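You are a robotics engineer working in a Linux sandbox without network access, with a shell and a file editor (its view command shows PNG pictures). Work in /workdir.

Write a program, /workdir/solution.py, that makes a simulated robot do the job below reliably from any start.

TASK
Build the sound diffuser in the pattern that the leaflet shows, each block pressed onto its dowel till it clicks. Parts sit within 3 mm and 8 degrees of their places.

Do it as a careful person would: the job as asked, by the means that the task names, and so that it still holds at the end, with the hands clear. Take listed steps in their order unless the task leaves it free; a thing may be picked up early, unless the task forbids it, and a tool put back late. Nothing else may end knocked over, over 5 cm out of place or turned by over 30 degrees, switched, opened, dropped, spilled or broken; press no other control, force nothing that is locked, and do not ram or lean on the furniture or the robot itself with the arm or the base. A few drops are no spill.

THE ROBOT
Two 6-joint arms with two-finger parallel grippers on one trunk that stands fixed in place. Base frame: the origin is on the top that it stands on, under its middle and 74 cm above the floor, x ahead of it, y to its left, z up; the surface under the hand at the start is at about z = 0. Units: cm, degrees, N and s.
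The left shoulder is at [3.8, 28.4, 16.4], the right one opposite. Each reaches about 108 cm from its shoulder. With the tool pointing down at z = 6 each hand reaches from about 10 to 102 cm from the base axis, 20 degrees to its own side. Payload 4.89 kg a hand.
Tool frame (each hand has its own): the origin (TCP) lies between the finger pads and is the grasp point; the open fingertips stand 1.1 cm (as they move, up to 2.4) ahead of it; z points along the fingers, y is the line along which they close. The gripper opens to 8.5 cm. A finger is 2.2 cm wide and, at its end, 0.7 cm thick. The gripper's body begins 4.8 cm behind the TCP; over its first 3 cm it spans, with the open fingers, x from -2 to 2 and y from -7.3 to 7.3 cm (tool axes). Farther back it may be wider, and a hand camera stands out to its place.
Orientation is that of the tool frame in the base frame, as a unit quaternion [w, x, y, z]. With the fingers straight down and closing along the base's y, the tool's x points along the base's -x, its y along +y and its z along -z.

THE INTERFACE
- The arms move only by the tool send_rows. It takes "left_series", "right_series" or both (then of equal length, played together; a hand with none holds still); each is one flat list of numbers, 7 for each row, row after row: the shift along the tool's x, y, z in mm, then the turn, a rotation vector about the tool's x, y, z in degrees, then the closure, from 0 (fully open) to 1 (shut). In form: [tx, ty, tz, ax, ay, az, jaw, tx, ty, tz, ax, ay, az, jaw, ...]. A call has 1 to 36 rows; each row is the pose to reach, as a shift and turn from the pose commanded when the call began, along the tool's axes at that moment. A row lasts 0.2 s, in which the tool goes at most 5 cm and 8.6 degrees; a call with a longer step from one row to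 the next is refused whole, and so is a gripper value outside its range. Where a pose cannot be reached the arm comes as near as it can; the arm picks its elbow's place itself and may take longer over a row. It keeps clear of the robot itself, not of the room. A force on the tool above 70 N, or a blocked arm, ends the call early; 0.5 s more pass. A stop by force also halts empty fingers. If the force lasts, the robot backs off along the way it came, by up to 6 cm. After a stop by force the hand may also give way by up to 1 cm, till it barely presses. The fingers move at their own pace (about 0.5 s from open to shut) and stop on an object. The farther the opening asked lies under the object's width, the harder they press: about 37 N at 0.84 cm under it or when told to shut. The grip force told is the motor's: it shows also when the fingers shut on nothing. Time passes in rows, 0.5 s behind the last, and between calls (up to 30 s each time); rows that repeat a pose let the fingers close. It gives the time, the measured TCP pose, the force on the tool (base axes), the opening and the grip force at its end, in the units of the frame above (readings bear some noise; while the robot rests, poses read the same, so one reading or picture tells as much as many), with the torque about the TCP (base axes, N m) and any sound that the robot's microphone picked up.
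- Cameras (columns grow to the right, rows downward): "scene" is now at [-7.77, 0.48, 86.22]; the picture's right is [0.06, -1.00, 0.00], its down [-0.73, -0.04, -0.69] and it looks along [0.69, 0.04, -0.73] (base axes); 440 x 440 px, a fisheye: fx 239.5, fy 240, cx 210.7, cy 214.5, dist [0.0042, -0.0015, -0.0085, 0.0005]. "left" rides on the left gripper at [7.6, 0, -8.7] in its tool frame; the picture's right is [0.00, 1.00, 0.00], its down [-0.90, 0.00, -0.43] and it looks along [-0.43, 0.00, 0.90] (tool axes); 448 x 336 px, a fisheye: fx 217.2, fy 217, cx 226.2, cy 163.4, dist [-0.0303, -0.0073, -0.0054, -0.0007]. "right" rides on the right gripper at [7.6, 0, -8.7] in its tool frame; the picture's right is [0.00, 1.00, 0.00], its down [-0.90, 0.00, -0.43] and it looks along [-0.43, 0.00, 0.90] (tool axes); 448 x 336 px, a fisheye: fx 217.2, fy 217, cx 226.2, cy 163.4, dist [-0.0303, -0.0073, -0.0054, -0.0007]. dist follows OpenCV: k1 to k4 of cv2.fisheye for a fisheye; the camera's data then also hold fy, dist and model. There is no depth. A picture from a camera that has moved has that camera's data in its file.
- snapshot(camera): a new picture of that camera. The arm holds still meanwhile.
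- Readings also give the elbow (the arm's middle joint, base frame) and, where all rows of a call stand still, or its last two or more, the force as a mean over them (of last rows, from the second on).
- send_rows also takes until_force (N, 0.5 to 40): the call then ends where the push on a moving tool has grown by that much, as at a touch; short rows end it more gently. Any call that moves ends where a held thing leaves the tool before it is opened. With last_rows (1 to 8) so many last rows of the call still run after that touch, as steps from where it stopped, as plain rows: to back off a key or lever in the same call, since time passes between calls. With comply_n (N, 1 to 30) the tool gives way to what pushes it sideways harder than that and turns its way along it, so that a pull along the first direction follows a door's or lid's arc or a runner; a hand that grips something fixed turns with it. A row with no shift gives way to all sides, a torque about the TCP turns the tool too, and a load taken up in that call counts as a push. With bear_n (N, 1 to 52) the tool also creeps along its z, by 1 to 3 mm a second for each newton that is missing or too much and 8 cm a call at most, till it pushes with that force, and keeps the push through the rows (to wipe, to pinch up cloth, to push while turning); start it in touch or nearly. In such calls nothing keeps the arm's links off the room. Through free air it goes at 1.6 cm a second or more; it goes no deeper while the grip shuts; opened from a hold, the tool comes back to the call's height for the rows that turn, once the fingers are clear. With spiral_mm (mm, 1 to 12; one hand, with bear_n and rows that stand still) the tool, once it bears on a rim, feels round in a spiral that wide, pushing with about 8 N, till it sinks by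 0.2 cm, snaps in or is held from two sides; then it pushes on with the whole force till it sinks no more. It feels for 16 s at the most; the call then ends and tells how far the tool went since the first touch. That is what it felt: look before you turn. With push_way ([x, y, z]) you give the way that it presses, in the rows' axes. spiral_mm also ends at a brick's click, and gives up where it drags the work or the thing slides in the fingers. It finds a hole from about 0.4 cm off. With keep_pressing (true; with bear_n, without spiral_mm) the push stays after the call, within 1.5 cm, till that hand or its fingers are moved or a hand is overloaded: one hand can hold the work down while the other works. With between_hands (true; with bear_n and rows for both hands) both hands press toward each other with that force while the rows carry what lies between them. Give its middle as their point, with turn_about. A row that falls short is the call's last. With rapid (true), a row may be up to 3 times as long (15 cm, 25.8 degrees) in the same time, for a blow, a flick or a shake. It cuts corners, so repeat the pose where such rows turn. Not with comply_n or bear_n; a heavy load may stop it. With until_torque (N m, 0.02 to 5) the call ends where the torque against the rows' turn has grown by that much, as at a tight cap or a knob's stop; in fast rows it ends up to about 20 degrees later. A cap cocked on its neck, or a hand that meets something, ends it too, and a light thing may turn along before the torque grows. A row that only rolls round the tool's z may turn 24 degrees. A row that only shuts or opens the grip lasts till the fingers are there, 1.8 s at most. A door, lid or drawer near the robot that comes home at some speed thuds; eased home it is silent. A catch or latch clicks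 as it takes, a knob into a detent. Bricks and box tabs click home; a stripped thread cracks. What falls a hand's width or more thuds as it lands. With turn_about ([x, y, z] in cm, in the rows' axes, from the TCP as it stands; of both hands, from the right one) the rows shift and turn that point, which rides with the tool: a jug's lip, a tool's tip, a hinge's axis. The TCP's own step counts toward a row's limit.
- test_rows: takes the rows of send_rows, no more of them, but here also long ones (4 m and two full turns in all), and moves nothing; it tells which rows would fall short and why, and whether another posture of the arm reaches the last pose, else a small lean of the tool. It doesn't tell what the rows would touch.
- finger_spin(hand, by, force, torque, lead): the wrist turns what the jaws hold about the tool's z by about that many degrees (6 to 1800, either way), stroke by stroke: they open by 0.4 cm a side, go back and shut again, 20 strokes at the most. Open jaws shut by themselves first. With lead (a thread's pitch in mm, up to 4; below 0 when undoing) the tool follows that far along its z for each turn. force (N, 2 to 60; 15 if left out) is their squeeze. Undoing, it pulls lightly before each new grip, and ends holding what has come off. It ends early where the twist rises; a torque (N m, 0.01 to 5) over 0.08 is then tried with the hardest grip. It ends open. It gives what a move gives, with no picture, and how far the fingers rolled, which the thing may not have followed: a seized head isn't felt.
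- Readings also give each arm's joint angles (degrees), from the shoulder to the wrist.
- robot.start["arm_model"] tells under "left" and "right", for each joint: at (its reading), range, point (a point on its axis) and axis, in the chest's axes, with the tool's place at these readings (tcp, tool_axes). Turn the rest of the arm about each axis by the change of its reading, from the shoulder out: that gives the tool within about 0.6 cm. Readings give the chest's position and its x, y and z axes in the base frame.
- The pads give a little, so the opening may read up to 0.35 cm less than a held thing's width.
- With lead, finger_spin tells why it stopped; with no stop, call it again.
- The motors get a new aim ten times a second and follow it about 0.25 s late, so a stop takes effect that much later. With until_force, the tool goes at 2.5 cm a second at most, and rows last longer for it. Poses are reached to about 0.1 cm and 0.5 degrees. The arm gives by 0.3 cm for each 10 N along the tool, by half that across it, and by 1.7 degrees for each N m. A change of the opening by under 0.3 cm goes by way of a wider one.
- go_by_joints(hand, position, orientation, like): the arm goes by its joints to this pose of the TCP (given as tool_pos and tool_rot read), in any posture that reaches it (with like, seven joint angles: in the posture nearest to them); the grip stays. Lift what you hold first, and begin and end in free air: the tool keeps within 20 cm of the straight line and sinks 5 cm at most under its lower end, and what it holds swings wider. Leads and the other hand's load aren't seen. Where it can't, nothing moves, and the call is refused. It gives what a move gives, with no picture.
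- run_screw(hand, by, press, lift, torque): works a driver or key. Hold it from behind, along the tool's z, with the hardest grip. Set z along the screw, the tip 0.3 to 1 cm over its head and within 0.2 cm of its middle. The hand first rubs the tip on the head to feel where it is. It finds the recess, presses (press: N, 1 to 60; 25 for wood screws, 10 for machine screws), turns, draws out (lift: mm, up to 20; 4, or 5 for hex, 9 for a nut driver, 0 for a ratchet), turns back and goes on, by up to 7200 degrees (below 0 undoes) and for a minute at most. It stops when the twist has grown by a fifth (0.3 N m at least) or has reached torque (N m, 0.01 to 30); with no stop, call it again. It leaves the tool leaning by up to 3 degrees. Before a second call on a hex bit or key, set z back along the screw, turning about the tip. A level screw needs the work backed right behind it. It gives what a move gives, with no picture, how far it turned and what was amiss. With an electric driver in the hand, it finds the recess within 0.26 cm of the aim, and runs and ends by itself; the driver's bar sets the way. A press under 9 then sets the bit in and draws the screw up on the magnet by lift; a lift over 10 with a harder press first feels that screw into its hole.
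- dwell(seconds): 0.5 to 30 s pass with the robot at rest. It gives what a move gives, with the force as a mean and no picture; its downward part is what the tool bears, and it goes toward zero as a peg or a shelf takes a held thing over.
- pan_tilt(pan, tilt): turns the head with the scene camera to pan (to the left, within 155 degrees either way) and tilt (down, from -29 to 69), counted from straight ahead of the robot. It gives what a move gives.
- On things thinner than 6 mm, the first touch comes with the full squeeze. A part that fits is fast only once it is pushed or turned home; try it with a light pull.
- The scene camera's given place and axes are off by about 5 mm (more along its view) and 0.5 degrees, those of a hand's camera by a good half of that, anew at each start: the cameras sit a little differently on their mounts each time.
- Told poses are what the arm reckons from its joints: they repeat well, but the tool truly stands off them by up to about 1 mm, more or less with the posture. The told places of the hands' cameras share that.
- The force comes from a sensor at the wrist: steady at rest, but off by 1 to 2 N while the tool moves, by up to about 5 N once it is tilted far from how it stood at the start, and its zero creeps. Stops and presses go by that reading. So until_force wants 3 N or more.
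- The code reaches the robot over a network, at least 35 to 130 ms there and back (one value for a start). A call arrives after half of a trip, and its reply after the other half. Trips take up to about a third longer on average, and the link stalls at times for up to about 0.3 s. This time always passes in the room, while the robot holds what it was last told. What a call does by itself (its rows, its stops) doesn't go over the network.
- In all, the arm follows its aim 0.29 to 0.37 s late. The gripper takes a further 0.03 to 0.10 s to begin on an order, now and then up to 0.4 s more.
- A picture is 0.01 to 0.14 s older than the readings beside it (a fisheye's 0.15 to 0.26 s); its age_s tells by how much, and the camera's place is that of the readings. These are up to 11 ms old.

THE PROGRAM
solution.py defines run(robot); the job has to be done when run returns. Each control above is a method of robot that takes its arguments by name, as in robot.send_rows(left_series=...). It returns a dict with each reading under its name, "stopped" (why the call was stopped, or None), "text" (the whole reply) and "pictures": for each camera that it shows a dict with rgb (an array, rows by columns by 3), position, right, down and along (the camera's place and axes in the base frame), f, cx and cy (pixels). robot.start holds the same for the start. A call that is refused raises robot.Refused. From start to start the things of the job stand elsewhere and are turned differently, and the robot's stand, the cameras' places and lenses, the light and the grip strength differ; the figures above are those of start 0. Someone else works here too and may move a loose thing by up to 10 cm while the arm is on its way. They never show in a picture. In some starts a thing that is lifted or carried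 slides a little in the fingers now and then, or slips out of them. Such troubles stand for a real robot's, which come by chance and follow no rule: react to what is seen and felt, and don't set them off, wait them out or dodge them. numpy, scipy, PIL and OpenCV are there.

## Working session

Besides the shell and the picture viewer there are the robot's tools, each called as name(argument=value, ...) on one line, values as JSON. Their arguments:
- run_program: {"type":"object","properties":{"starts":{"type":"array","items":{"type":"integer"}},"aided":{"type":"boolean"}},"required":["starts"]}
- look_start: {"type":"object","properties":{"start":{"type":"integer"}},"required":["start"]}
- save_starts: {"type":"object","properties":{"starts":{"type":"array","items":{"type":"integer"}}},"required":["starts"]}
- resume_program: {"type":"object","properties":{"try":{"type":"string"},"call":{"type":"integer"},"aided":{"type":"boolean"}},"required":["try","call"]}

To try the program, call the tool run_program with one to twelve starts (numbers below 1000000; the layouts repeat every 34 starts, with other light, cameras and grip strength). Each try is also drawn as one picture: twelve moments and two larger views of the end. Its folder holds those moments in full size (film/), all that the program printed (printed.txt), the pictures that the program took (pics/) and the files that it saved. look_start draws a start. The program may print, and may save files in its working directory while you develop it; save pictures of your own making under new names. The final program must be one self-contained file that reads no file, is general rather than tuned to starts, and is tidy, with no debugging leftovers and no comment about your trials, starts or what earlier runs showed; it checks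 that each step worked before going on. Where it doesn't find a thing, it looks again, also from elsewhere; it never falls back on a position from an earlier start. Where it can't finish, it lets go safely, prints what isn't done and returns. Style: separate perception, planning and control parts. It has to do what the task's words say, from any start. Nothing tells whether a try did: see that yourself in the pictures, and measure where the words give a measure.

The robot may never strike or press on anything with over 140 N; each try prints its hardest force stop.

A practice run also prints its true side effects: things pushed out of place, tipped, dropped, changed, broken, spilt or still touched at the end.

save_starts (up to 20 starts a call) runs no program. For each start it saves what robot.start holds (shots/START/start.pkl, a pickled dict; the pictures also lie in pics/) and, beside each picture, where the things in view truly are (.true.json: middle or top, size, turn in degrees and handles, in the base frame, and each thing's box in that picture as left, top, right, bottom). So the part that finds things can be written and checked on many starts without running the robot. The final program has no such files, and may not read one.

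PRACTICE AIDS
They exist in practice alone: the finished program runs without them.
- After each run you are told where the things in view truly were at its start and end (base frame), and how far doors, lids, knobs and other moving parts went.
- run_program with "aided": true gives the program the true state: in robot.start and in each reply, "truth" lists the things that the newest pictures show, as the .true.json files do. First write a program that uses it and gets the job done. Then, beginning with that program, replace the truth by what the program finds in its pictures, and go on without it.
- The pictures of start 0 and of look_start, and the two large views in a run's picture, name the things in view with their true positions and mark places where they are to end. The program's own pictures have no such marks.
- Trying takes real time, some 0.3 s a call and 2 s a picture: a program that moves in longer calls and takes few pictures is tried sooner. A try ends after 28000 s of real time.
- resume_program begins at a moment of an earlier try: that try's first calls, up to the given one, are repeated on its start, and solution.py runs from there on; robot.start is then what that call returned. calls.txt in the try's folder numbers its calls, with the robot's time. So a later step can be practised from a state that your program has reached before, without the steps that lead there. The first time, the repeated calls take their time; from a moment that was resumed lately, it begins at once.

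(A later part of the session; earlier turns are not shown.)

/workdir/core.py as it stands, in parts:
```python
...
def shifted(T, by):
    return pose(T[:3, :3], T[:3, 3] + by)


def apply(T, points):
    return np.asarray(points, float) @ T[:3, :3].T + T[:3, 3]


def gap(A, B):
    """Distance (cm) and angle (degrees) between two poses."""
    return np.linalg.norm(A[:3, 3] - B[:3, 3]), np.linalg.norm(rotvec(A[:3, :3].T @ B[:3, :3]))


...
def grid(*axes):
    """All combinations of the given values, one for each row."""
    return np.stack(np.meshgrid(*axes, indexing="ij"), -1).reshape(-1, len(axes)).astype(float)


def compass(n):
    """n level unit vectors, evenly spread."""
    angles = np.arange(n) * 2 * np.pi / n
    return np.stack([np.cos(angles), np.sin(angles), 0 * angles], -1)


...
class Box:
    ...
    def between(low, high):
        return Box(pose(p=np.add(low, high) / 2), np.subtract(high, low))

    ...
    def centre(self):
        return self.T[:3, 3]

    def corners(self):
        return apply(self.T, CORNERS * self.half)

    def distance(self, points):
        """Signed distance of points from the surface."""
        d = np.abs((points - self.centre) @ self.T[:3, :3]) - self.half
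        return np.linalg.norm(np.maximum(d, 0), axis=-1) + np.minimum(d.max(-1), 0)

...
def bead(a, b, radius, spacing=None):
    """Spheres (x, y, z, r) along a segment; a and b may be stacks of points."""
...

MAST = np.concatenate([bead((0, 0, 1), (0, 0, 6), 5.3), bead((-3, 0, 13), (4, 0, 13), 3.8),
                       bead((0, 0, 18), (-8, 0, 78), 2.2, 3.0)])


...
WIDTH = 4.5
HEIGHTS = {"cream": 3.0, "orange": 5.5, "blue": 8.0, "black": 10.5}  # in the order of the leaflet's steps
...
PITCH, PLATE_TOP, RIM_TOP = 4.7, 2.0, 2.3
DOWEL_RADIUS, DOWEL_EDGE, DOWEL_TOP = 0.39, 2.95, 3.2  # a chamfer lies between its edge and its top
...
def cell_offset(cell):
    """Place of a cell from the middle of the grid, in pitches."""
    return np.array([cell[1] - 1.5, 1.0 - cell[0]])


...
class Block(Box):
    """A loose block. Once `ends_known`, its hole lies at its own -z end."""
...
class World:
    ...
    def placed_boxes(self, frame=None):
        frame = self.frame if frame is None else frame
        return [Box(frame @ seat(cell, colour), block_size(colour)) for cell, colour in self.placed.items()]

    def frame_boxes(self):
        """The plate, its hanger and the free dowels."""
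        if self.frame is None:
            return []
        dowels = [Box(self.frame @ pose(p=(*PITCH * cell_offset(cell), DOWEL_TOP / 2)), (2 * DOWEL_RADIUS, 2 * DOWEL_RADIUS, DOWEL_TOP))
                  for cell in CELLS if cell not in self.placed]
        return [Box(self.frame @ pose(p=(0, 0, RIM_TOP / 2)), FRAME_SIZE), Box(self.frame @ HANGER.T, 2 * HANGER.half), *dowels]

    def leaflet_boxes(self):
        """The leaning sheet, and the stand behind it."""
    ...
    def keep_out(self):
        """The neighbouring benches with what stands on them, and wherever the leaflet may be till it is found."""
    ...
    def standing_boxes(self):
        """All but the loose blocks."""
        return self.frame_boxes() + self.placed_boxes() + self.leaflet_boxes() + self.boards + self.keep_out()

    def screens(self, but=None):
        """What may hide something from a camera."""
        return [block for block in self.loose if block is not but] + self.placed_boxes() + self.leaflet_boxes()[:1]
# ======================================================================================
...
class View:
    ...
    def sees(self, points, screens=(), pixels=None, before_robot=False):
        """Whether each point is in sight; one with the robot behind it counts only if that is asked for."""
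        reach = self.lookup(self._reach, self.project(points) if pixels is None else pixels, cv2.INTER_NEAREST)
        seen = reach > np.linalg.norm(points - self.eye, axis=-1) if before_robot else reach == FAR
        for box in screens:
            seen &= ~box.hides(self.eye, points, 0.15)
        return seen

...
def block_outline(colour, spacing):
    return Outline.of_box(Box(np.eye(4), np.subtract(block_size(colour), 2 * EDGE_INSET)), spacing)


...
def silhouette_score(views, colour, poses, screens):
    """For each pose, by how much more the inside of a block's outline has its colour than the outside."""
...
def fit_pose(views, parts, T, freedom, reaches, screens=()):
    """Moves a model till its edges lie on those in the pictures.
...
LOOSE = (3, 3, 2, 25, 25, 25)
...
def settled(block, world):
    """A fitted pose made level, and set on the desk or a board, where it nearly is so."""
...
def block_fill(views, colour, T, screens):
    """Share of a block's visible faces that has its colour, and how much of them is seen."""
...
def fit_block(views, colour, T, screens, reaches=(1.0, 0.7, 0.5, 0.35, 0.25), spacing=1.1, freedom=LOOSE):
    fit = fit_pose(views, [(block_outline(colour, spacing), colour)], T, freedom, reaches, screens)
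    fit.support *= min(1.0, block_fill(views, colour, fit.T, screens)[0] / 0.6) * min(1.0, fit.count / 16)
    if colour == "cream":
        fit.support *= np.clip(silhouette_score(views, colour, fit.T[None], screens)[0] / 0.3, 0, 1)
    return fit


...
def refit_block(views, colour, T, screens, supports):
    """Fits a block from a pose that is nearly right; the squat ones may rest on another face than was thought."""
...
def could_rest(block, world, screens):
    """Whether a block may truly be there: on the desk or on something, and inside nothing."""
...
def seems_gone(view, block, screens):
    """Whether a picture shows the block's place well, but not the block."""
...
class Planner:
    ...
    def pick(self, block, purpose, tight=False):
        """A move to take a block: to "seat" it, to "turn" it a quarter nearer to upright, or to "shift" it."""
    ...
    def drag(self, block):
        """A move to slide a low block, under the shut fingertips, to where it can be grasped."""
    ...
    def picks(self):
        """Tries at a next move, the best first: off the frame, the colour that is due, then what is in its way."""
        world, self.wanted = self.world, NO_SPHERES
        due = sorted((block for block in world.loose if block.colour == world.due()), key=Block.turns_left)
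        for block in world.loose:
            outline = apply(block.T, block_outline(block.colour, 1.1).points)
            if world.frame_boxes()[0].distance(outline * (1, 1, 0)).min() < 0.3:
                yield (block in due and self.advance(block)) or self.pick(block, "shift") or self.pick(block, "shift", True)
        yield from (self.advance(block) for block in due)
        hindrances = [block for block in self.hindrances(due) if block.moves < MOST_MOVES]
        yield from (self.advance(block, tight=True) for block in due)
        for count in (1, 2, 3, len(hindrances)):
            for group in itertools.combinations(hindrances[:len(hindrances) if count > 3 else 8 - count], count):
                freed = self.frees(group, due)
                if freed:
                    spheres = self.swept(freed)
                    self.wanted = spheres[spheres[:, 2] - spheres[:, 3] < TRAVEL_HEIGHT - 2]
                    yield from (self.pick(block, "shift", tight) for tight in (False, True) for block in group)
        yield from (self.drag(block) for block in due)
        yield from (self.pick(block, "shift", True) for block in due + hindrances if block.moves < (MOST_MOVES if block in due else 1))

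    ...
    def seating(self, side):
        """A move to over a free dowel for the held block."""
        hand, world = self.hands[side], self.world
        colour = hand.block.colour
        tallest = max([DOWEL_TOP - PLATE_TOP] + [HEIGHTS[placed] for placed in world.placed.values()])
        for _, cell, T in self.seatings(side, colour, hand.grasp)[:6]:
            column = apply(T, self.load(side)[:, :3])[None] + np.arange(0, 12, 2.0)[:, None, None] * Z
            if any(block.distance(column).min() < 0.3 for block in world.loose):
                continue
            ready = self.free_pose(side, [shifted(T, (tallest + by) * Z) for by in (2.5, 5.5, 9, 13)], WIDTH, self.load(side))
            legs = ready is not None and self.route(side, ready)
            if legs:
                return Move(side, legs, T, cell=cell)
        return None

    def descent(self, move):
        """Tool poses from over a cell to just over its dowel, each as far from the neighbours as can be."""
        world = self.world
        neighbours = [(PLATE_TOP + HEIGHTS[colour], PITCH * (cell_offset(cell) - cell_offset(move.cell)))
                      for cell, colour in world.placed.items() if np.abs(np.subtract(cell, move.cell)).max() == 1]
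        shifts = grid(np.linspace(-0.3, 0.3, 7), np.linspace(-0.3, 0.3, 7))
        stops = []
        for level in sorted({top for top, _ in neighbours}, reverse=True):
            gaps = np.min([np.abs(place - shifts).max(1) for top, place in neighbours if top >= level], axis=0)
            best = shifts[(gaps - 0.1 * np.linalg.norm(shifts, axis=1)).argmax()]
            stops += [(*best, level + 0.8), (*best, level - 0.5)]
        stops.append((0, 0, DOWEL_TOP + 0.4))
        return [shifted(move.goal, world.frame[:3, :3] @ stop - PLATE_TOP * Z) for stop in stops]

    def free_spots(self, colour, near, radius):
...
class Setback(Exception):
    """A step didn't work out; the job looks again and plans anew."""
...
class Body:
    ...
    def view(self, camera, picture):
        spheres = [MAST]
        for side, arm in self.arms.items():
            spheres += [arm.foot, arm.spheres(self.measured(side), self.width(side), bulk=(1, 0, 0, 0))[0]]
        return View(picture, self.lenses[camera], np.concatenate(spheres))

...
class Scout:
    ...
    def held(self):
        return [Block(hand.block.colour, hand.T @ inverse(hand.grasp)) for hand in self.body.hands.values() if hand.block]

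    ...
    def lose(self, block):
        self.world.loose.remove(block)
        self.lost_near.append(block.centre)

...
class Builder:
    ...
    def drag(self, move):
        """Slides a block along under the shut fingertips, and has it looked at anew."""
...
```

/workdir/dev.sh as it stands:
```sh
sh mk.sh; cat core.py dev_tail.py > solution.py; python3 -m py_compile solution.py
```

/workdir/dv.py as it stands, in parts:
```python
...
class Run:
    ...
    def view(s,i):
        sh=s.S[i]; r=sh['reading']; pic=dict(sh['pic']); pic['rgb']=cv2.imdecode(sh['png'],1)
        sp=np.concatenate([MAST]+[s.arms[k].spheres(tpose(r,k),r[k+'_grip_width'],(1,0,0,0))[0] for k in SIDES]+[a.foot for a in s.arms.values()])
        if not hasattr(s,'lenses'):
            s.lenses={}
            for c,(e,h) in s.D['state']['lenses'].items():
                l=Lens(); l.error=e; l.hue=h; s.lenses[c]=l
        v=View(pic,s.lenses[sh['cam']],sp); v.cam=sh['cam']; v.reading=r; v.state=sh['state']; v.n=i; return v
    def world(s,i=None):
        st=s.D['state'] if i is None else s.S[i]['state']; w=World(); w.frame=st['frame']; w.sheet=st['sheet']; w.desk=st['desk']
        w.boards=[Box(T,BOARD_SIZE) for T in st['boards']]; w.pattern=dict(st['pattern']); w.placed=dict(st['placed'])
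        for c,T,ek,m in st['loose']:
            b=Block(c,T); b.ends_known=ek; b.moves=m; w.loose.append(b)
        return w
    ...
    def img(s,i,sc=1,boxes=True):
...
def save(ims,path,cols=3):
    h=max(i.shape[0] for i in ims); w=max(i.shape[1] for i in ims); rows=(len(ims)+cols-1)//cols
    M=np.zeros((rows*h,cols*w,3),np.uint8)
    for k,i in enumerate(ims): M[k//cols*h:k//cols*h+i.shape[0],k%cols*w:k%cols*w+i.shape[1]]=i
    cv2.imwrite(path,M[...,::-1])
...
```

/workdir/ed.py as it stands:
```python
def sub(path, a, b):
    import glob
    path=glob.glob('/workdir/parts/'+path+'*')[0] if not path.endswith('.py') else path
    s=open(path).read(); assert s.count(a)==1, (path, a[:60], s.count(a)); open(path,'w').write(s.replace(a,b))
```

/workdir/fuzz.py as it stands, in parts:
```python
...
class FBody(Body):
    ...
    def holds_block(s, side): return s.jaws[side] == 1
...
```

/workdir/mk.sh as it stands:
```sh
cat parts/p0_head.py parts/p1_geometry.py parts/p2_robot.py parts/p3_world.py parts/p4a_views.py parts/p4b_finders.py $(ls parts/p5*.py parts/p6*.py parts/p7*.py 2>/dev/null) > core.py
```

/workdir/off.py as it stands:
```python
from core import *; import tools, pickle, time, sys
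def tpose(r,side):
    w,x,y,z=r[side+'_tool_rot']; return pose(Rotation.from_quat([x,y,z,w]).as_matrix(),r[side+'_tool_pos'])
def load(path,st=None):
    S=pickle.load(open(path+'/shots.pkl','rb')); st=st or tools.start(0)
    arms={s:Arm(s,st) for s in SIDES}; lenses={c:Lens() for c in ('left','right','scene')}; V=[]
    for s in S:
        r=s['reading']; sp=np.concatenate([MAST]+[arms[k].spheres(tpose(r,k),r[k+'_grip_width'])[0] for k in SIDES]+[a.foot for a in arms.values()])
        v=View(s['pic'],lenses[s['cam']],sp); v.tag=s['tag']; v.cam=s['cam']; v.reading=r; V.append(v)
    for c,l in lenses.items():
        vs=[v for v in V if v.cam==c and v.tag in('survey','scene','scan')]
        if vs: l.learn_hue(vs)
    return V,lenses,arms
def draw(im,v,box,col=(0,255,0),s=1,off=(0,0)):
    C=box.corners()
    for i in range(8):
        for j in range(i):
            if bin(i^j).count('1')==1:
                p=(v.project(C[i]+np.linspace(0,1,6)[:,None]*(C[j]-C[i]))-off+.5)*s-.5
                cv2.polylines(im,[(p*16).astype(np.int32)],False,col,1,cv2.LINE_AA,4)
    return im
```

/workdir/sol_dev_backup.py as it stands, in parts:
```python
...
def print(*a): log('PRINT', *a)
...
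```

```bash
cd /workdir && cat fuzz.py && cat dv.py && cat fz1.py
```

```text
"""Planner-only simulation of the job on surveyed worlds, with random moves and drops."""
import os; os.environ['OMP_NUM_THREADS']='1'; os.environ['OPENBLAS_NUM_THREADS']='1'
from dv import *
import core, collections, traceback
class FBody(Body):
    def __init__(s, arms, hands):
        s.arms, s.hands, s.jaws, s.clicked, s.reading = arms, hands, dict.fromkeys(SIDES, 0.0), False, {'stopped': None}
    def measured(s, side): return s.hands[side].T
    def width(s, side): return s.hands[side].opening
    def send(s, side, poses, **o): s.hands[side].T = poses[-1]; return True
    def follow(s, side, legs, stride=4.6, **o): s.hands[side].T = legs[-1][-1]; return True
    def holds_block(s, side): return s.jaws[side] == 1
    def look(s, c): return None
    def wipe(s, side, d): s.hands[side].T = shifted(s.hands[side].T, d)
    def feel(s, side, poses, force, stride=0.5):
        if force == 4: s.hands[side].T = shifted(poses[-1], 1.6 * Z); return True
        if force == 12: s.hands[side].T = shifted(poses[-1], 0.7 * Z); s.clicked = True; return True
        s.hands[side].T = poses[-1]; return False
class FScout(Scout):
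    def survey(s): pass
    def find_blocks(s): pass
    def review(s, *a): pass
    def track_held(s, *a): pass
    def track_block(s, b, v):
        if not b.ends_known and b.turns_left() == 1 and s.rng.random() < 0.5: b.turn_ends()
        b.ends_known = True
    def seek_hole(s, b): b.ends_sought = True; s.track_block(b, None)
core.track_frame = lambda v, w, o=(): w.frame
def place(w, p, b, rng, near, radius, lying):
    others = [x for x in w.loose if x is not b] + w.frame_boxes() + w.placed_boxes() + w.leaflet_boxes()
    for _ in range(300):
        c = near[:2] + radius * rng.uniform(0.2, 1) * compass(360)[rng.integers(360)][:2]
        R = turn(Z, rng.uniform(0, 360)) @ (b.T[:3, :3] if lying is None else lying)
        if np.abs(R[2]).max() < 0.99: R = turn(Z, rng.uniform(0, 360))
        e = np.abs(R) @ b.half; T = pose(R, (*c, e[2])); pts = apply(T, block_outline(b.colour, 1.1).points)
        on = [(Box(x.T, (*BOARD_SIZE[:2], 99)).distance(pts) < 0) for x in w.boards]
        if any(0 < o.mean() < 0.7 for o in on): continue
        if any(o.any() for o in on): T[2, 3] += 1.1; pts = pts + 1.1 * Z
        if not (12 < c[0] < 64 and w.desk[0] + 5 < c[1] < w.desk[1] - 5): continue
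        if min(x.distance(pts).min() for x in others) < 0.3: continue
        if sphere_gap(np.column_stack([pts, 0 * pts[:, 0]]), np.concatenate([p.fixtures()] + [p.body_spheres(k) for k in SIDES])) < 1: continue
        if any(Box(T, 2 * b.half).distance(a.shoulder_ball(p.joints(k)[:1]))[0] < 8.7 for k, a in p.arms.items()): continue
        b.T = T; return
def first_index(R): return next(i for i, s in enumerate(R.S) if s['state']['pattern'])
def simulate(R, seed, verbose=False):
    rng = np.random.default_rng(seed); i = first_index(R); p = R.planner(i); w = p.world
    B = Builder.__new__(Builder); B.world, B.planner, B.body = w, p, FBody(p.arms, p.hands)
    B.scout = FScout(B.body, p, w); B.scout.rng = rng; B.misses = B.fresh_looks = 0
    n = collections.Counter(); take = B.take; msgs = []
    def _take(m):
        n['take'] += 1
        if verbose: print('take', m.side, m.block.colour, m.block.centre, m.block.turns_left(), round(tilt(m.goal)))
        take(m)
        if seed and rng.random() < 0.12:
            h = p.hands[m.side]; b, h.block = h.block, None; B.body.grip(m.side, 8.5); h.T = shifted(h.T, max(0, 20 - h.T[2, 3]) * Z)
            place(w, p, b, rng, b.centre + rng.random() * (w.frame[:3, 3] - b.centre), 12, RESTING[rng.choice(4, p=(.15, .35, .35, .15))]); w.loose.append(b); b.moves = 0; n['drop'] += 1
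        if n['take'] > 50: raise Stuck('loop')
    B.take = _take; drag = B.drag
    def _drag(m):
        n['take'] += 1; T = shifted(m.block.T, m.slide)
        if verbose: print('DRAG', m.side, m.block.colour, m.block.centre, m.slide, round(tilt(m.goal)))
        drag(m); m.block.T = T; msgs.append('drag')
    B.drag = _drag
    for c in COLOURS:
        for b in [b for b in w.loose if b.colour == c][3:]: w.loose.remove(b)
    if seed:
        for k in rng.choice(len(w.loose), 3, replace=False): place(w, p, w.loose[k], rng, w.loose[k].centre, 10, None)
    core.print = lambda *a: msgs.append(' '.join(map(str, a))) or (verbose and print(*a))
    t = time.process_time(); why = ''
    try: B.build()
    except Stuck as e: why = str(e) + ' ' + '; '.join(f"{b.colour}{b.centre.round()}t{b.turns_left()}" for b in w.loose if b.colour == w.due())
    return B, f"placed {len(w.placed)} takes {n['take']} drops {n['drop']} setbacks {len(msgs)} cpu {time.process_time() - t:.0f} {why}"
def worlds():
    best = {}
    for d in sorted(glob.glob('runs/*/dev.pkl')): best[int(d.split('start')[1].split('/')[0]) % 34] = d.split('/')[1]
    return best
def job(a):
    name, seeds = a; R = Run(name); out = []
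    for s in seeds:
        try: out.append((name, s, simulate(R, s)[1]))
        except Exception: out.append((name, s, 'CRASH ' + traceback.format_exc()[-300:]))
    return out
if __name__ == '__main__':
    import multiprocessing as mp
    seeds = range(int(sys.argv[1]), int(sys.argv[2])); W = worlds()
    names = [W[int(k)] for k in sys.argv[3:]] or [W[k] for k in sorted(W)]
    tot = []
    with mp.Pool(2) as P:
        for out in P.imap(job, [(n, seeds) for n in names]):
            for name, s, r in out:
                f = r.split(); tot.append(f)
                if f[0] == 'CRASH' or f[1] != '12' or int(f[3]) - 2 * int(f[5]) > 20 or int(f[7]) > 3: print(name, s, r, flush=True)
    ok = [f for f in tot if f[1] == '12']; print(len(ok), 'of', len(tot), 'mean takes', np.mean([int(f[3]) for f in ok]).round(1), 'cpu', np.mean([int(f[9]) for f in ok]).round())
from core import *; import tools, pickle, time, sys, glob
from off import tpose, draw
np.set_printoptions(precision=2, suppress=True, linewidth=200)
class Run:
    def __init__(s, name):
        s.path=glob.glob('runs/'+name)[0]; s.D=pickle.load(open(s.path+'/dev.pkl','rb')); s.S=s.D['shots']
        st=tools.start(0); s.arms={k:Arm(k,st) for k in SIDES}
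    def view(s,i):
        sh=s.S[i]; r=sh['reading']; pic=dict(sh['pic']); pic['rgb']=cv2.imdecode(sh['png'],1)
        sp=np.concatenate([MAST]+[s.arms[k].spheres(tpose(r,k),r[k+'_grip_width'],(1,0,0,0))[0] for k in SIDES]+[a.foot for a in s.arms.values()])
        if not hasattr(s,'lenses'):
            s.lenses={}
            for c,(e,h) in s.D['state']['lenses'].items():
                l=Lens(); l.error=e; l.hue=h; s.lenses[c]=l
        v=View(pic,s.lenses[sh['cam']],sp); v.cam=sh['cam']; v.reading=r; v.state=sh['state']; v.n=i; return v
    def world(s,i=None):
        st=s.D['state'] if i is None else s.S[i]['state']; w=World(); w.frame=st['frame']; w.sheet=st['sheet']; w.desk=st['desk']
        w.boards=[Box(T,BOARD_SIZE) for T in st['boards']]; w.pattern=dict(st['pattern']); w.placed=dict(st['placed'])
        for c,T,ek,m in st['loose']:
            b=Block(c,T); b.ends_known=ek; b.moves=m; w.loose.append(b)
        return w
    def planner(s,i=None):
        st=s.D['state'] if i is None else s.S[i]['state']; w=s.world(i)
        hands={k:Hand(T,o,Block(c,np.eye(4)) if c else None,g) for k,(T,o,c,g) in st['hands'].items()}
        p=Planner(s.arms,hands,w); p.hold_yaw=False; return p
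    def img(s,i,sc=1,boxes=True):
        v=s.view(i); im=np.ascontiguousarray(cv2.resize(v.rgb.astype(np.uint8),None,fx=sc,fy=sc,interpolation=cv2.INTER_CUBIC))
        if boxes:
            w=s.world(i)
            for b in w.loose+w.placed_boxes()+w.frame_boxes()[:1]:
                if v.sees(b.centre[None]).all() or True:
                    if (b.centre-v.eye)@v.axes[2]>2: draw(im,v,b,(0,255,0),sc)
            for k,(T,o,c,g) in v.state['hands'].items():
                if c: draw(im,v,Box(tpose(v.reading,k)@inverse(g),block_size(c)),(255,0,255),sc)
        cv2.putText(im,f"{i} {v.cam} t={v.reading['t']:.0f}",(4,14),0,0.45,(255,255,0),1); return im
def save(ims,path,cols=3):
    h=max(i.shape[0] for i in ims); w=max(i.shape[1] for i in ims); rows=(len(ims)+cols-1)//cols
    M=np.zeros((rows*h,cols*w,3),np.uint8)
    for k,i in enumerate(ims): M[k//cols*h:k//cols*h+i.shape[0],k%cols*w:k%cols*w+i.shape[1]]=i
    cv2.imwrite(path,M[...,::-1])
if __name__=='__main__':
    R=Run(sys.argv[1]); save([R.img(int(i),1,sys.argv[2]=='b') for i in sys.argv[3:]],'v/a.png',min(3,len(sys.argv)-3))
from fuzz import *
import bind, why
R=Run(sys.argv[1]); v=len(sys.argv)>3
B,r=simulate(R,int(sys.argv[2]),v); p=B.planner; print(r); print(p.world.desk,p.world.frame[:2,3],p.world.sheet[:2,3],[p.free_yaws(s) for s in SIDES],[p.joints(s).round().tolist() for s in SIDES])
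print([(b.colour,b.centre.round().tolist(),b.turns_left(),b.moves) for b in p.world.loose])
for b in p.world.loose:
    if b.colour==p.world.due(): print(b.colour,b.centre,b.T[:3,2]); why.why(p,b,'shift'); bind.report(p,b,6)
pickle.dump((p.world,p.hands),open('fz.pkl','wb'))
```

```bash
cd /workdir; cat sm lg tl; ls runs | tail -20
```

```text
#!/bin/bash
for d in runs/$1_start*; do s=${d#runs/}; echo "== $s"; ./lg $s | grep -E "PRINT|CRASH|END|LOSE|FINDFRAME|NO SEAT|Error|File|SHORT" | sed 's/PRINT //; s/Trying again: //' | awk '{k=$0; sub(/^\[[^]]*\] /,"",k); if (k!=p) print; p=k}' | cut -c1-${2:-150} | tail -${3:-12}; done
#!/bin/bash
sed 's/array//g; s/np.float64//g; s/  */ /g; s/\[ /[/g; s/ \]/]/g' runs/$1/log.txt
#!/bin/bash
# tl run from to
./lg $1 | awk -F'[[ ]' -v a=$2 -v b=$3 '/^\[/ && $2+0>=a && $2+0<=b' | grep -vE "${4:-held|frame \(}" | sed "s/'//g" | cut -c1-${5:-150}
016_start3
016_start7
016_start9
017_start2
017_start21
017_start22
017_start23
017_start24
017_start25
017_start26
017_start7
018_start2
018_start27
018_start28
018_start29
018_start30
018_start31
018_start32
018_start33
019_start28
```

```bash
cd /workdir && cat > e1.py <<'EOF'
from ed import sub
sub('p2', '''MAST = np.concatenate([bead((0, 0, 1), (0, 0, 6), 5.3), bead((-3, 0, 13), (4, 0, 13), 3.8),
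                       bead((0, 0, 18), (-8, 0, 78), 2.2, 3.0)])
''', '''MAST = np.concatenate([np.column_stack([3.1 * compass(8) + 1.5 * Z, np.full(8, 2.1)]), [(0, 0, 5.5, 4.0), (-6.5, 0, 9, 3.5)],
                       bead((0, 0, 12), (-9, 0, 78), 2.2, 3.0)])
BRACKET = Box.between((-6.5, -2.6, 9.0), (7.2, 2.6, 10.5))  # the plate that overhangs the mast's foot
BRACKET_SPHERES = np.concatenate([bead((-5, y, 9.75), (6.2, y, 9.75), 1.4) for y in (-1.5, 0, 1.5)])
''')
sub('p3', '''        return self.frame_boxes() + self.placed_boxes() + self.leaflet_boxes() + self.boards + self.keep_out()
''', '''        return self.frame_boxes() + self.placed_boxes() + self.leaflet_boxes() + self.boards + self.keep_out() + [BRACKET]
''')
sub('p3', '''self.placed_boxes() + self.leaflet_boxes()[:1]''', '''self.placed_boxes() + self.leaflet_boxes()[:1] + [BRACKET]''')
sub('p6', 'spheres = [MAST]', 'spheres = [MAST, BRACKET_SPHERES]')
sub('dv.py', 'np.concatenate([MAST]+', 'np.concatenate([MAST,BRACKET_SPHERES]+')
sub('p5', '''            if any(block.distance(column).min() < 0.3 for block in world.loose):
''', '''            if any(block.distance(column).min() < 0.3 for block in world.loose) or BRACKET.distance(column).min() < -0.1:
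''')
sub('p5', '''        neighbours = [(PLATE_TOP + HEIGHTS[colour], PITCH * (cell_offset(cell) - cell_offset(move.cell)))
                      for cell, colour in world.placed.items() if np.abs(np.subtract(cell, move.cell)).max() == 1]
        shifts = grid(np.linspace(-0.3, 0.3, 7), np.linspace(-0.3, 0.3, 7))
        stops = []
        for level in sorted({top for top, _ in neighbours}, reverse=True):
            gaps = np.min([np.abs(place - shifts).max(1) for top, place in neighbours if top >= level], axis=0)
            best = shifts[(gaps - 0.1 * np.linalg.norm(shifts, axis=1)).argmax()]
            stops += [(*best, level + 0.8), (*best, level - 0.5)]
        stops.append((0, 0, DOWEL_TOP + 0.4))
        return [shifted(move.goal, world.frame[:3, :3] @ stop - PLATE_TOP * Z) for stop in stops]
''', '''        across = np.linspace(-1, 1, 7)
        footprint = apply(world.frame, grid(across, across, [0]) * WIDTH / 2 + (*PITCH * cell_offset(move.cell), 0))
        shifts = 0.3 * grid(across, across, [0]) @ world.frame[:3, :3].T
        neighbours = [(round(box.corners()[:, 2].max(), 1), box.distance(shifts[:, None] + footprint + box.centre[2] * Z).min(1))
                      for box in world.placed_boxes() + [BRACKET]]
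        stops = []
        for level in sorted({top for top, gaps in neighbours if gaps.min() < 0.7}, reverse=True):
            least = np.min([gaps for top, gaps in neighbours if top >= level], axis=0)
            best = shifts[(least - 0.1 * np.linalg.norm(shifts, axis=1)).argmax()]
            stops += [best + (level + 0.8) * Z, best + (level - 0.5) * Z]
        return [shifted(move.goal, stop - PLATE_TOP * Z) for stop in (*stops, (DOWEL_TOP + 0.4) * Z)]
''')
sub('p5', '''        yield from (self.drag(block) for block in due)
''', '''        yield from (self.drag(block) for block in due if not self.pick(block, "shift", True))
''')
EOF
cp -r parts parts_bak1; python3 e1.py && ./dev.sh; ./sm 018 150 8 | sed -n '/start28/,/start30/p'
```

```text
== 018_start28
[323 p46] NO SEATING [-0.12 -0.05 2.33] [0.21 0.05 -0.01]
[350 p49] NO SEATING [-0.04 -0.01 2.28] [0.16 -0.37 0.01]
[574 p70] NO SEATING [-0.03 0.01 2.28] [0.4 0.3 -0.09]
[679 p81] Stopping: no orange block can be found or reached
[686 p81] Not done: the dowels at (row, column) [(0, 0), (0, 1), (0, 3), (1, 0), (1, 2), (2, 1), (2, 3)] have no block.
[686 p81] END placed 5 calls 256 real 869 cpu 46
== 018_start29
[1366 p185] the cream block isn't where it was
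[1444 p194] LOSE cream[8.95 2.4 1.5] t0 s0.92
[1444 p194] the cream block isn't where it was
[1505 p202] LOSE cream[8.87 2.34 1.5] t0 s0.96
[1505 p202] the cream block isn't where it was
[1505 p202] Stopping: DEV LIMIT
[1515 p202] Not done: the dowels at (row, column) [(0, 0), (0, 1), (0, 3), (1, 0), (1, 2), (1, 3), (2, 0), (2, 1), (2, 2), (2, 3)] have no block.
[1515 p202] END placed 2 calls 432 real 1816 cpu 117
== 018_start30
```

```bash
cd /workdir && cat > t13.py <<'EOF'
from dv import *
R=Run('018_start29')
for i in (184,193,201):
    v=R.view(i); w=R.world(i)
    b=min((b for b in w.loose if b.colour=='cream'), key=lambda b: np.linalg.norm(b.centre-(9,2.4,1.5)))
    screens=w.screens(b); sup=screens+w.boards+w.frame_boxes()
    fit=refit_block([v],'cream',b.T,screens,sup)
    print(i, v.eye, b.centre, fit.support, fit.count, fit.T[:3,3], could_rest(Block('cream',fit.T),w,screens), block_fill([v],'cream',b.T,screens), silhouette_score([v],'cream',b.T[None],screens), fit_pose([v],[(block_outline('cream',.7),'cream')],b.T,LOOSE,(.5,.3,.25),screens).support)
v=R.view(201); im=R.img(201,2); m=cv2.resize((v._reach<255).astype(np.uint8),None,fx=2,fy=2,interpolation=0)>0
im2=im.copy(); im2[m]=(im2[m]*0.5+np.array([120,0,0])).astype(np.uint8)
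save([im,im2],'v/a.png',2)
EOF
python3 t13.py
```

```text
184 [23.55  8.09 12.82] [8.94 2.36 1.5 ] 0.9614612106900466 38 [9.04 2.45 1.43] True (np.float64(0.6894131363275798), np.float64(0.5296903814825702)) [0.35] 0.8779652040255698
193 [23.65  8.2  12.69] [8.95 2.4  1.5 ] 0.9566120575603685 38 [8.96 2.43 1.4 ] True (np.float64(0.7679059392571812), np.float64(0.5298131192501465)) [0.41] 0.8912069256368437
201 [23.61  8.21 12.66] [8.87 2.34 1.5 ] 0.9683797257197531 38 [9.02 2.47 1.44] True (np.float64(0.7262693173317962), np.float64(0.52978303682958)) [0.31] 0.943584071962457
```

View /workdir/v/a.png

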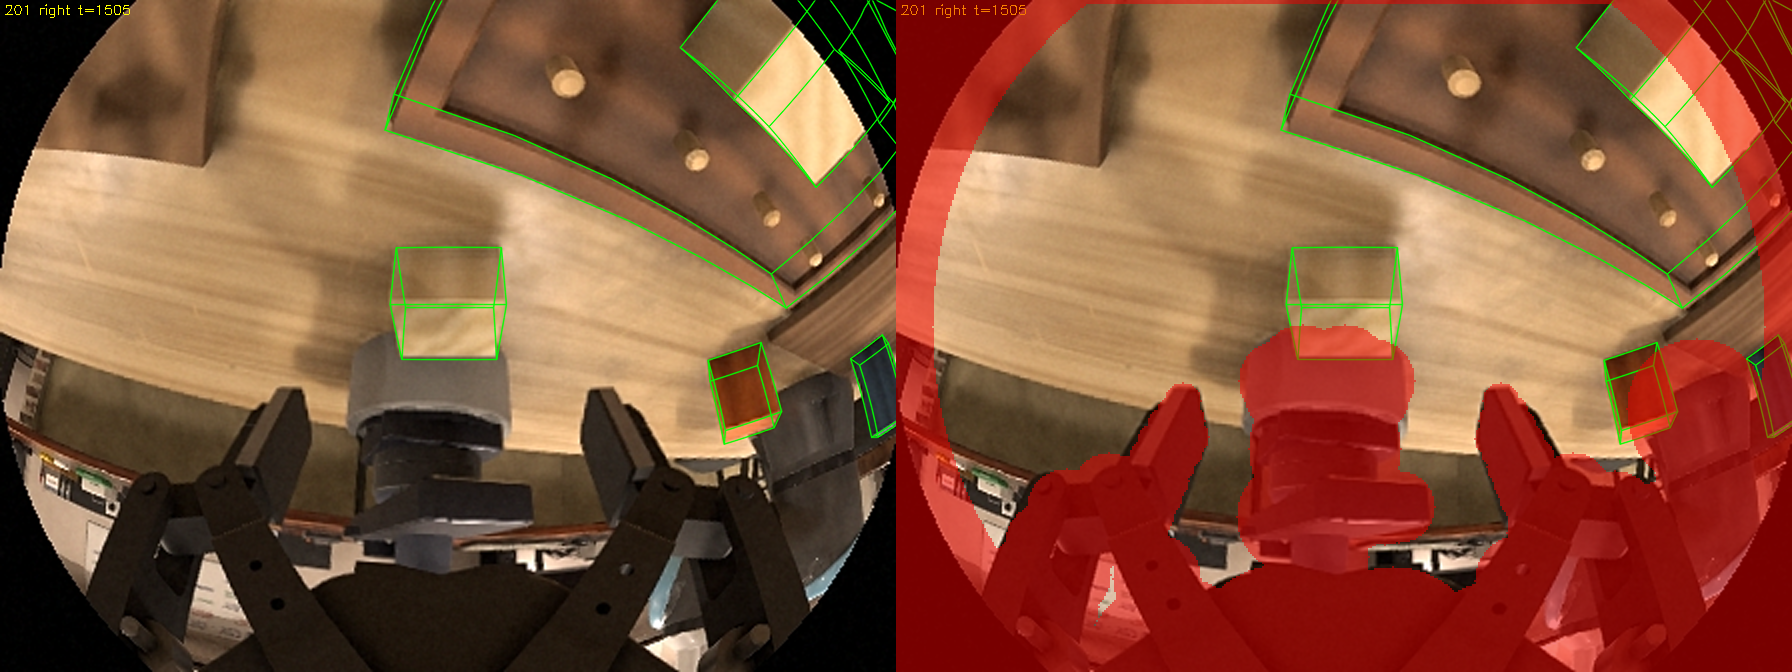

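```bash
cd /workdir && cat > e2.py <<'EOF'
from ed import sub
sub('p4b', '''        weight = weight * view.sees(points, screens)
''', '''        weight = weight * view.sees(points, screens, before_robot=colour in UNLIKE_ROBOT)
''')
sub('p4a', '''        seen = view.sees(points, near)
''', '''        seen = view.sees(points, near, before_robot=colour in UNLIKE_ROBOT)
''')
sub('p4a', '''

class Lens:''', '''UNLIKE_ROBOT = ("cream", "orange")


class Lens:''')
sub('p4a', '''}
UNLIKE_ROBOT''', '''}
UNLIKE_ROBOT''') if False else None
sub('p7', '''        self.lost_near = []  # places from where blocks went missing
''', '''        self.lost_near = []  # places from where blocks went missing, still to be looked at
        self.lost_at = []  # all such places
''')
sub('p7', '''        self.lost_near.append(block.centre)

    def review(''', '''        self.lost_near.append(block.centre)
        self.lost_at.append(block.centre)

    def keeps_turning_up(self, block):
        """Whether a block was missed at its place, and found there again, so often that one picture can't refute it."""
        return sum(np.linalg.norm(block.centre - place) < 0.8 for place in self.lost_at) >= 2

    def review(''')
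sub('p7', '''            if block is not but and seems_gone(view, block, self.world.screens(block) + self.held()):
                self.lose(block)
''', '''            screens = self.world.screens(block) + self.held()
            if block is not but and not self.keeps_turning_up(block) and seems_gone(view, block, screens):
                self.lose(block)
''')
sub('p7', '''        if fit.support < 0.5 or not could_rest(Block(block.colour, fit.T), world, screens):
            self.lose(block)
            raise Setback(f"the {block.colour} block isn't where it was")
        joint = fit_block([view] + block.views[:3], block.colour, fit.T, screens, (0.4, 0.3, 0.25), 0.7)
        agreed = joint.support > fit.support - 0.2 and gap(joint.T, fit.T)[0] < 0.5
        same_axis = fit.T[:3, 2] @ block.T[:3, 2] > 0.8
        block.T, block.views = (joint.T, [view] + block.views) if agreed else (fit.T, [view])
        block.T, block.ends_known = settled(block, world), block.ends_known and same_axis
''', '''        if fit.support > 0.5 and could_rest(Block(block.colour, fit.T), world, screens):
            joint = fit_block([view] + block.views[:3], block.colour, fit.T, screens, (0.4, 0.3, 0.25), 0.7)
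            agreed = joint.support > fit.support - 0.2 and gap(joint.T, fit.T)[0] < 0.5
            same_axis = fit.T[:3, 2] @ block.T[:3, 2] > 0.8
            block.T, block.views = (joint.T, [view] + block.views) if agreed else (fit.T, [view])
            block.T, block.ends_known = settled(block, world), block.ends_known and same_axis
        elif not self.keeps_turning_up(block):
            self.lose(block)
            raise Setback(f"the {block.colour} block isn't where it was")
''')
sub('p7', '''        if body.holds_block(side):
            raise Setback("the block didn't click home")
''', '''        if body.holds_block(side):
            raise Setback("the block didn't click home")
''')
EOF
python3 e2.py && ./dev.sh && grep -n -B3 -A3 "^UNLIKE" parts/p4a* && python3 t13.py && time python3 fuzz.py 0 3 28 29 && python3 fz1.py 018_start28 0 v | head -40
```

```text
22-    "paper": lambda u, v, l: soft(v - 0.14, 0.025) * soft(0.45 - v, 0.03) * soft(l + 0.55, 0.12),
23-    "brass": lambda u, v, l: soft(u - v - 0.25, 0.05) * soft(u + 0.22, 0.04),
24-}
25:UNLIKE_ROBOT = ("cream", "orange")
26-
27-
28-class Lens:
184 [23.55  8.09 12.82] [8.94 2.36 1.5 ] 0.9614612106900466 38 [9.04 2.45 1.43] True (np.float64(0.7230413901666494), np.float64(0.997884058911612)) [0.48] 0.8779652040255698
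193 [23.65  8.2  12.69] [8.95 2.4  1.5 ] 0.9566120575603685 38 [8.96 2.43 1.4 ] True (np.float64(0.7809530483047794), np.float64(0.9978533624394358)) [0.51] 0.8912069256368437
201 [23.61  8.21 12.66] [8.87 2.34 1.5 ] 0.9683797257197531 38 [9.02 2.47 1.44] True (np.float64(0.7873257047800654), np.float64(0.9978427881380597)) [0.51] 0.943584071962457
018_start29 0 placed 6 takes 8 drops 0 setbacks 0 cpu 11 there is no room to put a block down blue[19. 28.  5.]t0; blue[ 18. -37.   5.]t0
018_start29 1 placed 6 takes 8 drops 0 setbacks 0 cpu 11 there is no room to put a block down blue[18. 33.  5.]t0; blue[ 24. -30.   5.]t0
018_start29 2 placed 6 takes 11 drops 1 setbacks 1 cpu 18 there is no room to put a block down blue[19. 28.  5.]t0; blue[ 18. -37.   5.]t0
3 of 6 mean takes 14.3 cpu 10.0
take right cream [48.15 -5.74  1.5 ] 0 0
take left cream [43.51 16.32  2.21] 0 13
take left cream [40.    0.26  1.5 ] 0 0
take left orange [25.43 45.38  3.85] 0 15
take right orange [38.27 -9.34  2.75] 0 0
take right orange [ 40.47 -20.23   3.85] 0 0
take right blue [19.17 27.17  4.34] 0 14
take right blue [ 53.5  -40.47   4.96] 0 0
take left blue [59.1  38.25  2.25] 1 45
take left blue [58.5 36.5  4. ] 0 0
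take right black [ 38.4  -37.14   6.35] 0 0
take right black [ 22.4  -29.05   6.35] 0 0
take left black [46.43 31.92  6.35] 0 0
placed 12 takes 13 drops 0 setbacks 0 cpu 9 
(np.float64(-58.5), np.float64(58.5)) [17.07 -1.84] [56.5 -7.1] [(np.float64(-140.0), np.float64(140.0)), (np.float64(-140.0), np.float64(140.0))] [[54.0, 6.0, 109.0, 116.0, 90.0, 55.0], [-15.0, -5.0, 60.0, 55.0, 90.0, 0.0]]
[]
real	0m40.579s
user	1m10.989s
sys	0m0.834s
```

```bash
cd /workdir && python3 fz1.py 018_start29 0 v | head -40; cat why.py bind.py
```

```text
take right cream [16.79 17.75  2.6 ] 0 0
take left cream [26.61 11.27  1.96] 0 17
take left cream [8.97 2.4  1.5 ] 0 15
take left orange [  8.66 -21.43   2.75] 0 0
take left orange [ 29.44 -36.76   3.85] 0 0
take left orange [21.03 42.78  3.44] 0 32
take left orange [48.5  42.    2.75] 0 0
take right blue [33.72 40.1   5.1 ] 0 0
placed 6 takes 8 drops 0 setbacks 0 cpu 10 there is no room to put a block down blue[19. 28.  5.]t0; blue[ 18. -37.   5.]t0
(np.float64(-63.0), np.float64(54.0)) [25.37 -3.04] [46.7  9.4] [(np.float64(-21.0), np.float64(140.0)), (np.float64(-31.0), np.float64(140.0))] [[-15.0, -5.0, 60.0, 55.0, 90.0, 0.0], [62.0, 60.0, 20.0, 81.0, 90.0, -16.0]]
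[('blue', [19.0, 28.0, 5.0], 0, 0), ('blue', [18.0, -37.0, 5.0], 0, 0), ('black', [30.0, -45.0, 6.0], 0, 0), ('black', [42.0, 22.0, 6.0], 0, 0), ('black', [39.0, -14.0, 2.0], 1, 0)]
blue [18.56 27.74  5.1 ] [-0.  0.  1.]
left yaws (np.float64(-21.0), np.float64(140.0)) [-15.  -5.  60.  55.  90.   0.]
right yaws (np.float64(-31.0), np.float64(140.0)) [ 62.  60.  20.  81.  90. -16.]
[(('left', 'OK'), 40), (('left', 'reach'), 62), (('left', 'shut', -2), 6), (('left', 'shut', -3), 6), (('left', 'yaw'), 6), (('right', 'approach'), 8), (('right', 'reach'), 16), (('right', 'ready'), 8), (('right', 'route'), 60), (('right', 'shut', -1), 4), (('right', 'shut', -3), 8), (('right', 'shut', 0), 16)]
left 15 15 11 {} [25.0, -35.0, 153.0, 111.0, 103.0, -63.0]
left 15 15 13 {} [25.0, -36.0, 151.0, 109.0, 103.0, -63.0]
left 15 15 11 {} [25.0, -35.0, 153.0, 111.0, 103.0, 117.0]
left 15 15 13 {} [25.0, -36.0, 151.0, 109.0, 103.0, 117.0]
left 32 32 18 {} [39.0, -16.0, 146.0, 108.0, 114.0, -45.0]
left 32 32 19 {} [1.0, -19.0, 145.0, 94.0, 89.0, 2.0]
blue [ 18.05 -37.01   5.1 ] [-0.  0.  1.]
left yaws (np.float64(-21.0), np.float64(140.0)) [-15.  -5.  60.  55.  90.   0.]
right yaws (np.float64(-31.0), np.float64(140.0)) [ 62.  60.  20.  81.  90. -16.]
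[(('left', 'OK'), 30), (('left', 'open'), 2), (('left', 'reach'), 24), (('left', 'ready'), 8), (('left', 'shut', -1), 7), (('left', 'shut', -2), 7), (('left', 'shut', -3), 34), (('left', 'shut', 0), 8), (('right', 'approach'), 3), (('right', 'reach'), 48), (('right', 'ready'), 4), (('right', 'route'), 29), (('right', 'shut', -1), 11), (('right', 'shut', -3), 8), (('right', 'shut', 0), 1), (('right', 'yaw'), 16)]
left 32 32 39 {} [63.0, 54.0, 51.0, 89.0, 62.0, 59.0]
left 32 32 39 {} [63.0, 54.0, 51.0, 89.0, 62.0, 59.0]
left 32 32 13 {} [68.0, 39.0, 91.0, 160.0, 79.0, 162.0]
left 32 32 38 {} [62.0, 54.0, 50.0, 89.0, 62.0, 59.0]
left 32 32 14 {} [68.0, 39.0, 93.0, 162.0, 79.0, 161.0]
left 32 32 38 {} [62.0, 54.0, 50.0, 88.0, 62.0, 59.0]
from dv import *
import collections
def why(p,b,purpose):
    C=collections.Counter()
    for side in SIDES:
        print(side,'yaws',p.free_yaws(side),p.joints(side).round())
        for cost,g in grasps(b.colour):
            for spin in (0,90,180,270):
                T=b.T@flat_pose(0,0,spin)@g
                if tilt(T)>MOST_TILT: continue
                if p.later_cost(side,b,g,purpose) is None: C[side,'later']+=1; continue
                q,sp=p.arms[side].inverse(T)
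                if sp[0]<1.5: C[side,'reach']+=1; continue
                c=p.clearance(side,T,WIDTH,but=b)[0]
                if c==-9: C[side,'yaw']+=1; continue
                if c<=GRASP_MARGIN: C[side,'shut',round(max(c,-3))]+=1; continue
                ops=[o for o in (7.4,6.4,5.6) if p.clearance(side,T,o,but=b)[0]>GRASP_MARGIN]
                if not ops: C[side,'open']+=1; continue
                ready=p.free_pose(side,[backed(T,by) for by in (7,10,13,17)],FULL_OPENING)
                if ready is None: C[side,'ready']+=1; continue
                if p.clearance(side,straight(ready,T),ops[-1],but=b).min()<=GRASP_MARGIN: C[side,'approach']+=1; continue
                if not p.lift(side,T,b): C[side,'lift']+=1; continue
                if not p.route(side,ready): C[side,'route']+=1; continue
                C[side,'OK']+=1
    print(sorted(C.items(),key=str))
if __name__=='__main__':
    R=Run(sys.argv[1]); p=R.planner(None if sys.argv[2]=='-' else int(sys.argv[2]))
    print(p.world.desk, p.world.sheet[:3,3])
    for b in p.world.loose:
        if b.colour==p.world.due(): print(b.colour,b.centre,b.T[:3,2],b.ends_known); why(p,b,'shift')
from dv import *
import collections
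def terms(p,side,T,opening,but):
    arm=p.arms[side]; q,spare=arm.inverse(T); poses=T[None]
    housing,upper,fore,wrist=arm.links(q); pads,rest=gripper_spheres(round(opening,1))
    hand=moved_spheres(poses,np.concatenate([pads,grown(rest,0.2)]))[0]; links=grown(np.concatenate([upper[:,1:],fore,wrist],1),0.3)[0]
    out={'floor':(hand[:,2]-hand[:,3]).min()}
    w=p.world
    for name,boxes in (('loose',[b for b in w.loose if b is not but]),('frame',w.frame_boxes()),('placed',w.placed_boxes()),('leaf',w.leaflet_boxes()),('board',w.boards),('keep',w.keep_out())):
        for i,b in enumerate(boxes):
            for k,s in (('H',hand),('L',links)):
                d=(b.distance(s[:,:3])-s[:,3]).min(); key=name+(str(i) if name in('leaf','keep') else '')+k; out[key]=min(out.get(key,9),d)
    bare=moved_spheres(poses,np.concatenate([pads,rest])); ends=np.concatenate([bare,wrist],1)
    out['foot']=sphere_gap(ends,p.fixtures(FOOT_BULK))[0]-.6; out['forefoot']=sphere_gap(fore,p.fixtures(FOOT_BULK))[0]-.6
    out['housing']=sphere_gap(ends,np.concatenate([housing,upper[:,:7]],1))[0]-.6; out['fore']=sphere_gap(bare,fore)[0]-.1; out['upmast']=sphere_gap(upper,MAST)[0]+2.9
    return {k:round(float(v),1) for k,v in out.items() if v<0.3},spare[0],q[0]
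def report(p,b,n=10,most=75):
    rows=[]
    for side in SIDES:
        for cost,g in grasps(b.colour):
            for spin in (0,90,180,270):
                T=b.T@flat_pose(0,0,spin)@g
                if tilt(T)>most: continue
                t,sp,q=terms(p,side,T,5.6,b)
                if sp>-8: rows.append((min(min(t.values(),default=0.3),sp/3),side,round(tilt(T)),round(tilt(g)),round(sp),t,q.round().tolist()))
    for r in sorted(rows,key=lambda r:-r[0])[:n]: print(*r[1:])
if __name__=='__main__':
    R=Run(sys.argv[1]); p=R.planner(None if sys.argv[2]=='-' else int(sys.argv[2]))
    print(p.world.desk, p.world.sheet[:3,3], [p.free_yaws(s) for s in SIDES])
    for b in p.world.loose:
        if b.colour==p.world.due(): print(b.colour,b.centre,b.T[:3,2],b.ends_known); report(p,b)
```

look_start(start=29)

```text
t: 0.0
left_tool_pos: [55.59, 7.5, 29.77]
left_tool_rot: [0.0, 0.0, 1.0, 0.0]
left_ft_force: [0.0, 0.0, 0.0]
left_ft_torque: [0.0, 0.0, 0.0]
left_grip_width: 8.53
left_grip_force: 0.0
left_joint angles: [22.0, 13.4, 0.0, 82.1, 95.5, 90.0, 22.0]
left_elbow: [14.9, 37.7, 57.71]
right_tool_pos: [55.6, -37.59, 26.86]
right_tool_rot: [0.001, 0.001, 1.0, -0.001]
right_ft_force: [0.0, 0.0, 0.0]
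right_ft_torque: [0.0, 0.0, 0.0]
right_grip_width: 8.53
right_grip_force: 0.1
right_joint angles: [-10.4, -0.6, 0.0, 102.2, 101.7, 90.1, -10.4]
right_elbow: [5.61, -41.21, 58.91]
chest position: [-0.0, 0.02, 16.4]
chest axes: [[1.0, -0.0004, 0.0], [0.0004, 1.0, 0.0], [0.0, 0.0, 1.0]]
head pan, tilt: [18.8, 49.1]
pictures: runs/020_start29/pics/000_scene.png, runs/020_start29/pics/000_right.png, runs/020_start29/pics/000_left.png
```

```bash
cd /workdir && cat > e3.py <<'EOF'
from ed import sub
sub('p5', '''straight up, back along the fingers, or away from its shoulder."""''', '''straight up, back along the fingers, away from its shoulder or towards it."""''')
sub('p5', '''Z + 0.4 * away, Z + away])''', '''Z + 0.4 * away, Z + away, Z - away])''')
EOF
python3 e3.py && ./dev.sh && time python3 fuzz.py 0 6 28 29 && python3 fz1.py 018_start29 0 v | head -24
```

```text
12 of 12 mean takes 17.1 cpu 12.0
take right cream [16.79 17.75  2.6 ] 0 0
take left cream [26.61 11.27  1.96] 0 17
take left cream [8.97 2.4  1.5 ] 0 15
take left orange [  8.66 -21.43   2.75] 0 0
take left orange [ 29.44 -36.76   3.85] 0 0
take left orange [21.03 42.78  3.44] 0 32
take left orange [48.5  42.    2.75] 0 0
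take right blue [33.72 40.1   5.1 ] 0 0
take right blue [18.56 27.74  5.1 ] 0 0
take right blue [ 18.05 -37.01   5.1 ] 0 45
take right blue [ 36.  -30.5   5.1] 0 0
take right black [ 29.73 -45.14   6.35] 0 15
take left black [42.02 21.79  6.35] 0 0
take right black [ 38.93 -13.88   2.25] 1 45
take right black [ 48.5  -23.     5.25] 0 0
placed 12 takes 15 drops 0 setbacks 0 cpu 10 
(np.float64(-63.0), np.float64(54.0)) [25.37 -3.04] [46.7  9.4] [(np.float64(-140.0), np.float64(140.0)), (np.float64(-140.0), np.float64(140.0))] [[-15.0, -5.0, 60.0, 55.0, 90.0, 0.0], [43.0, -19.0, 131.0, 112.0, 90.0, -137.0]]
[]
real	1m28.193s
user	2m25.546s
sys	0m1.330s
```

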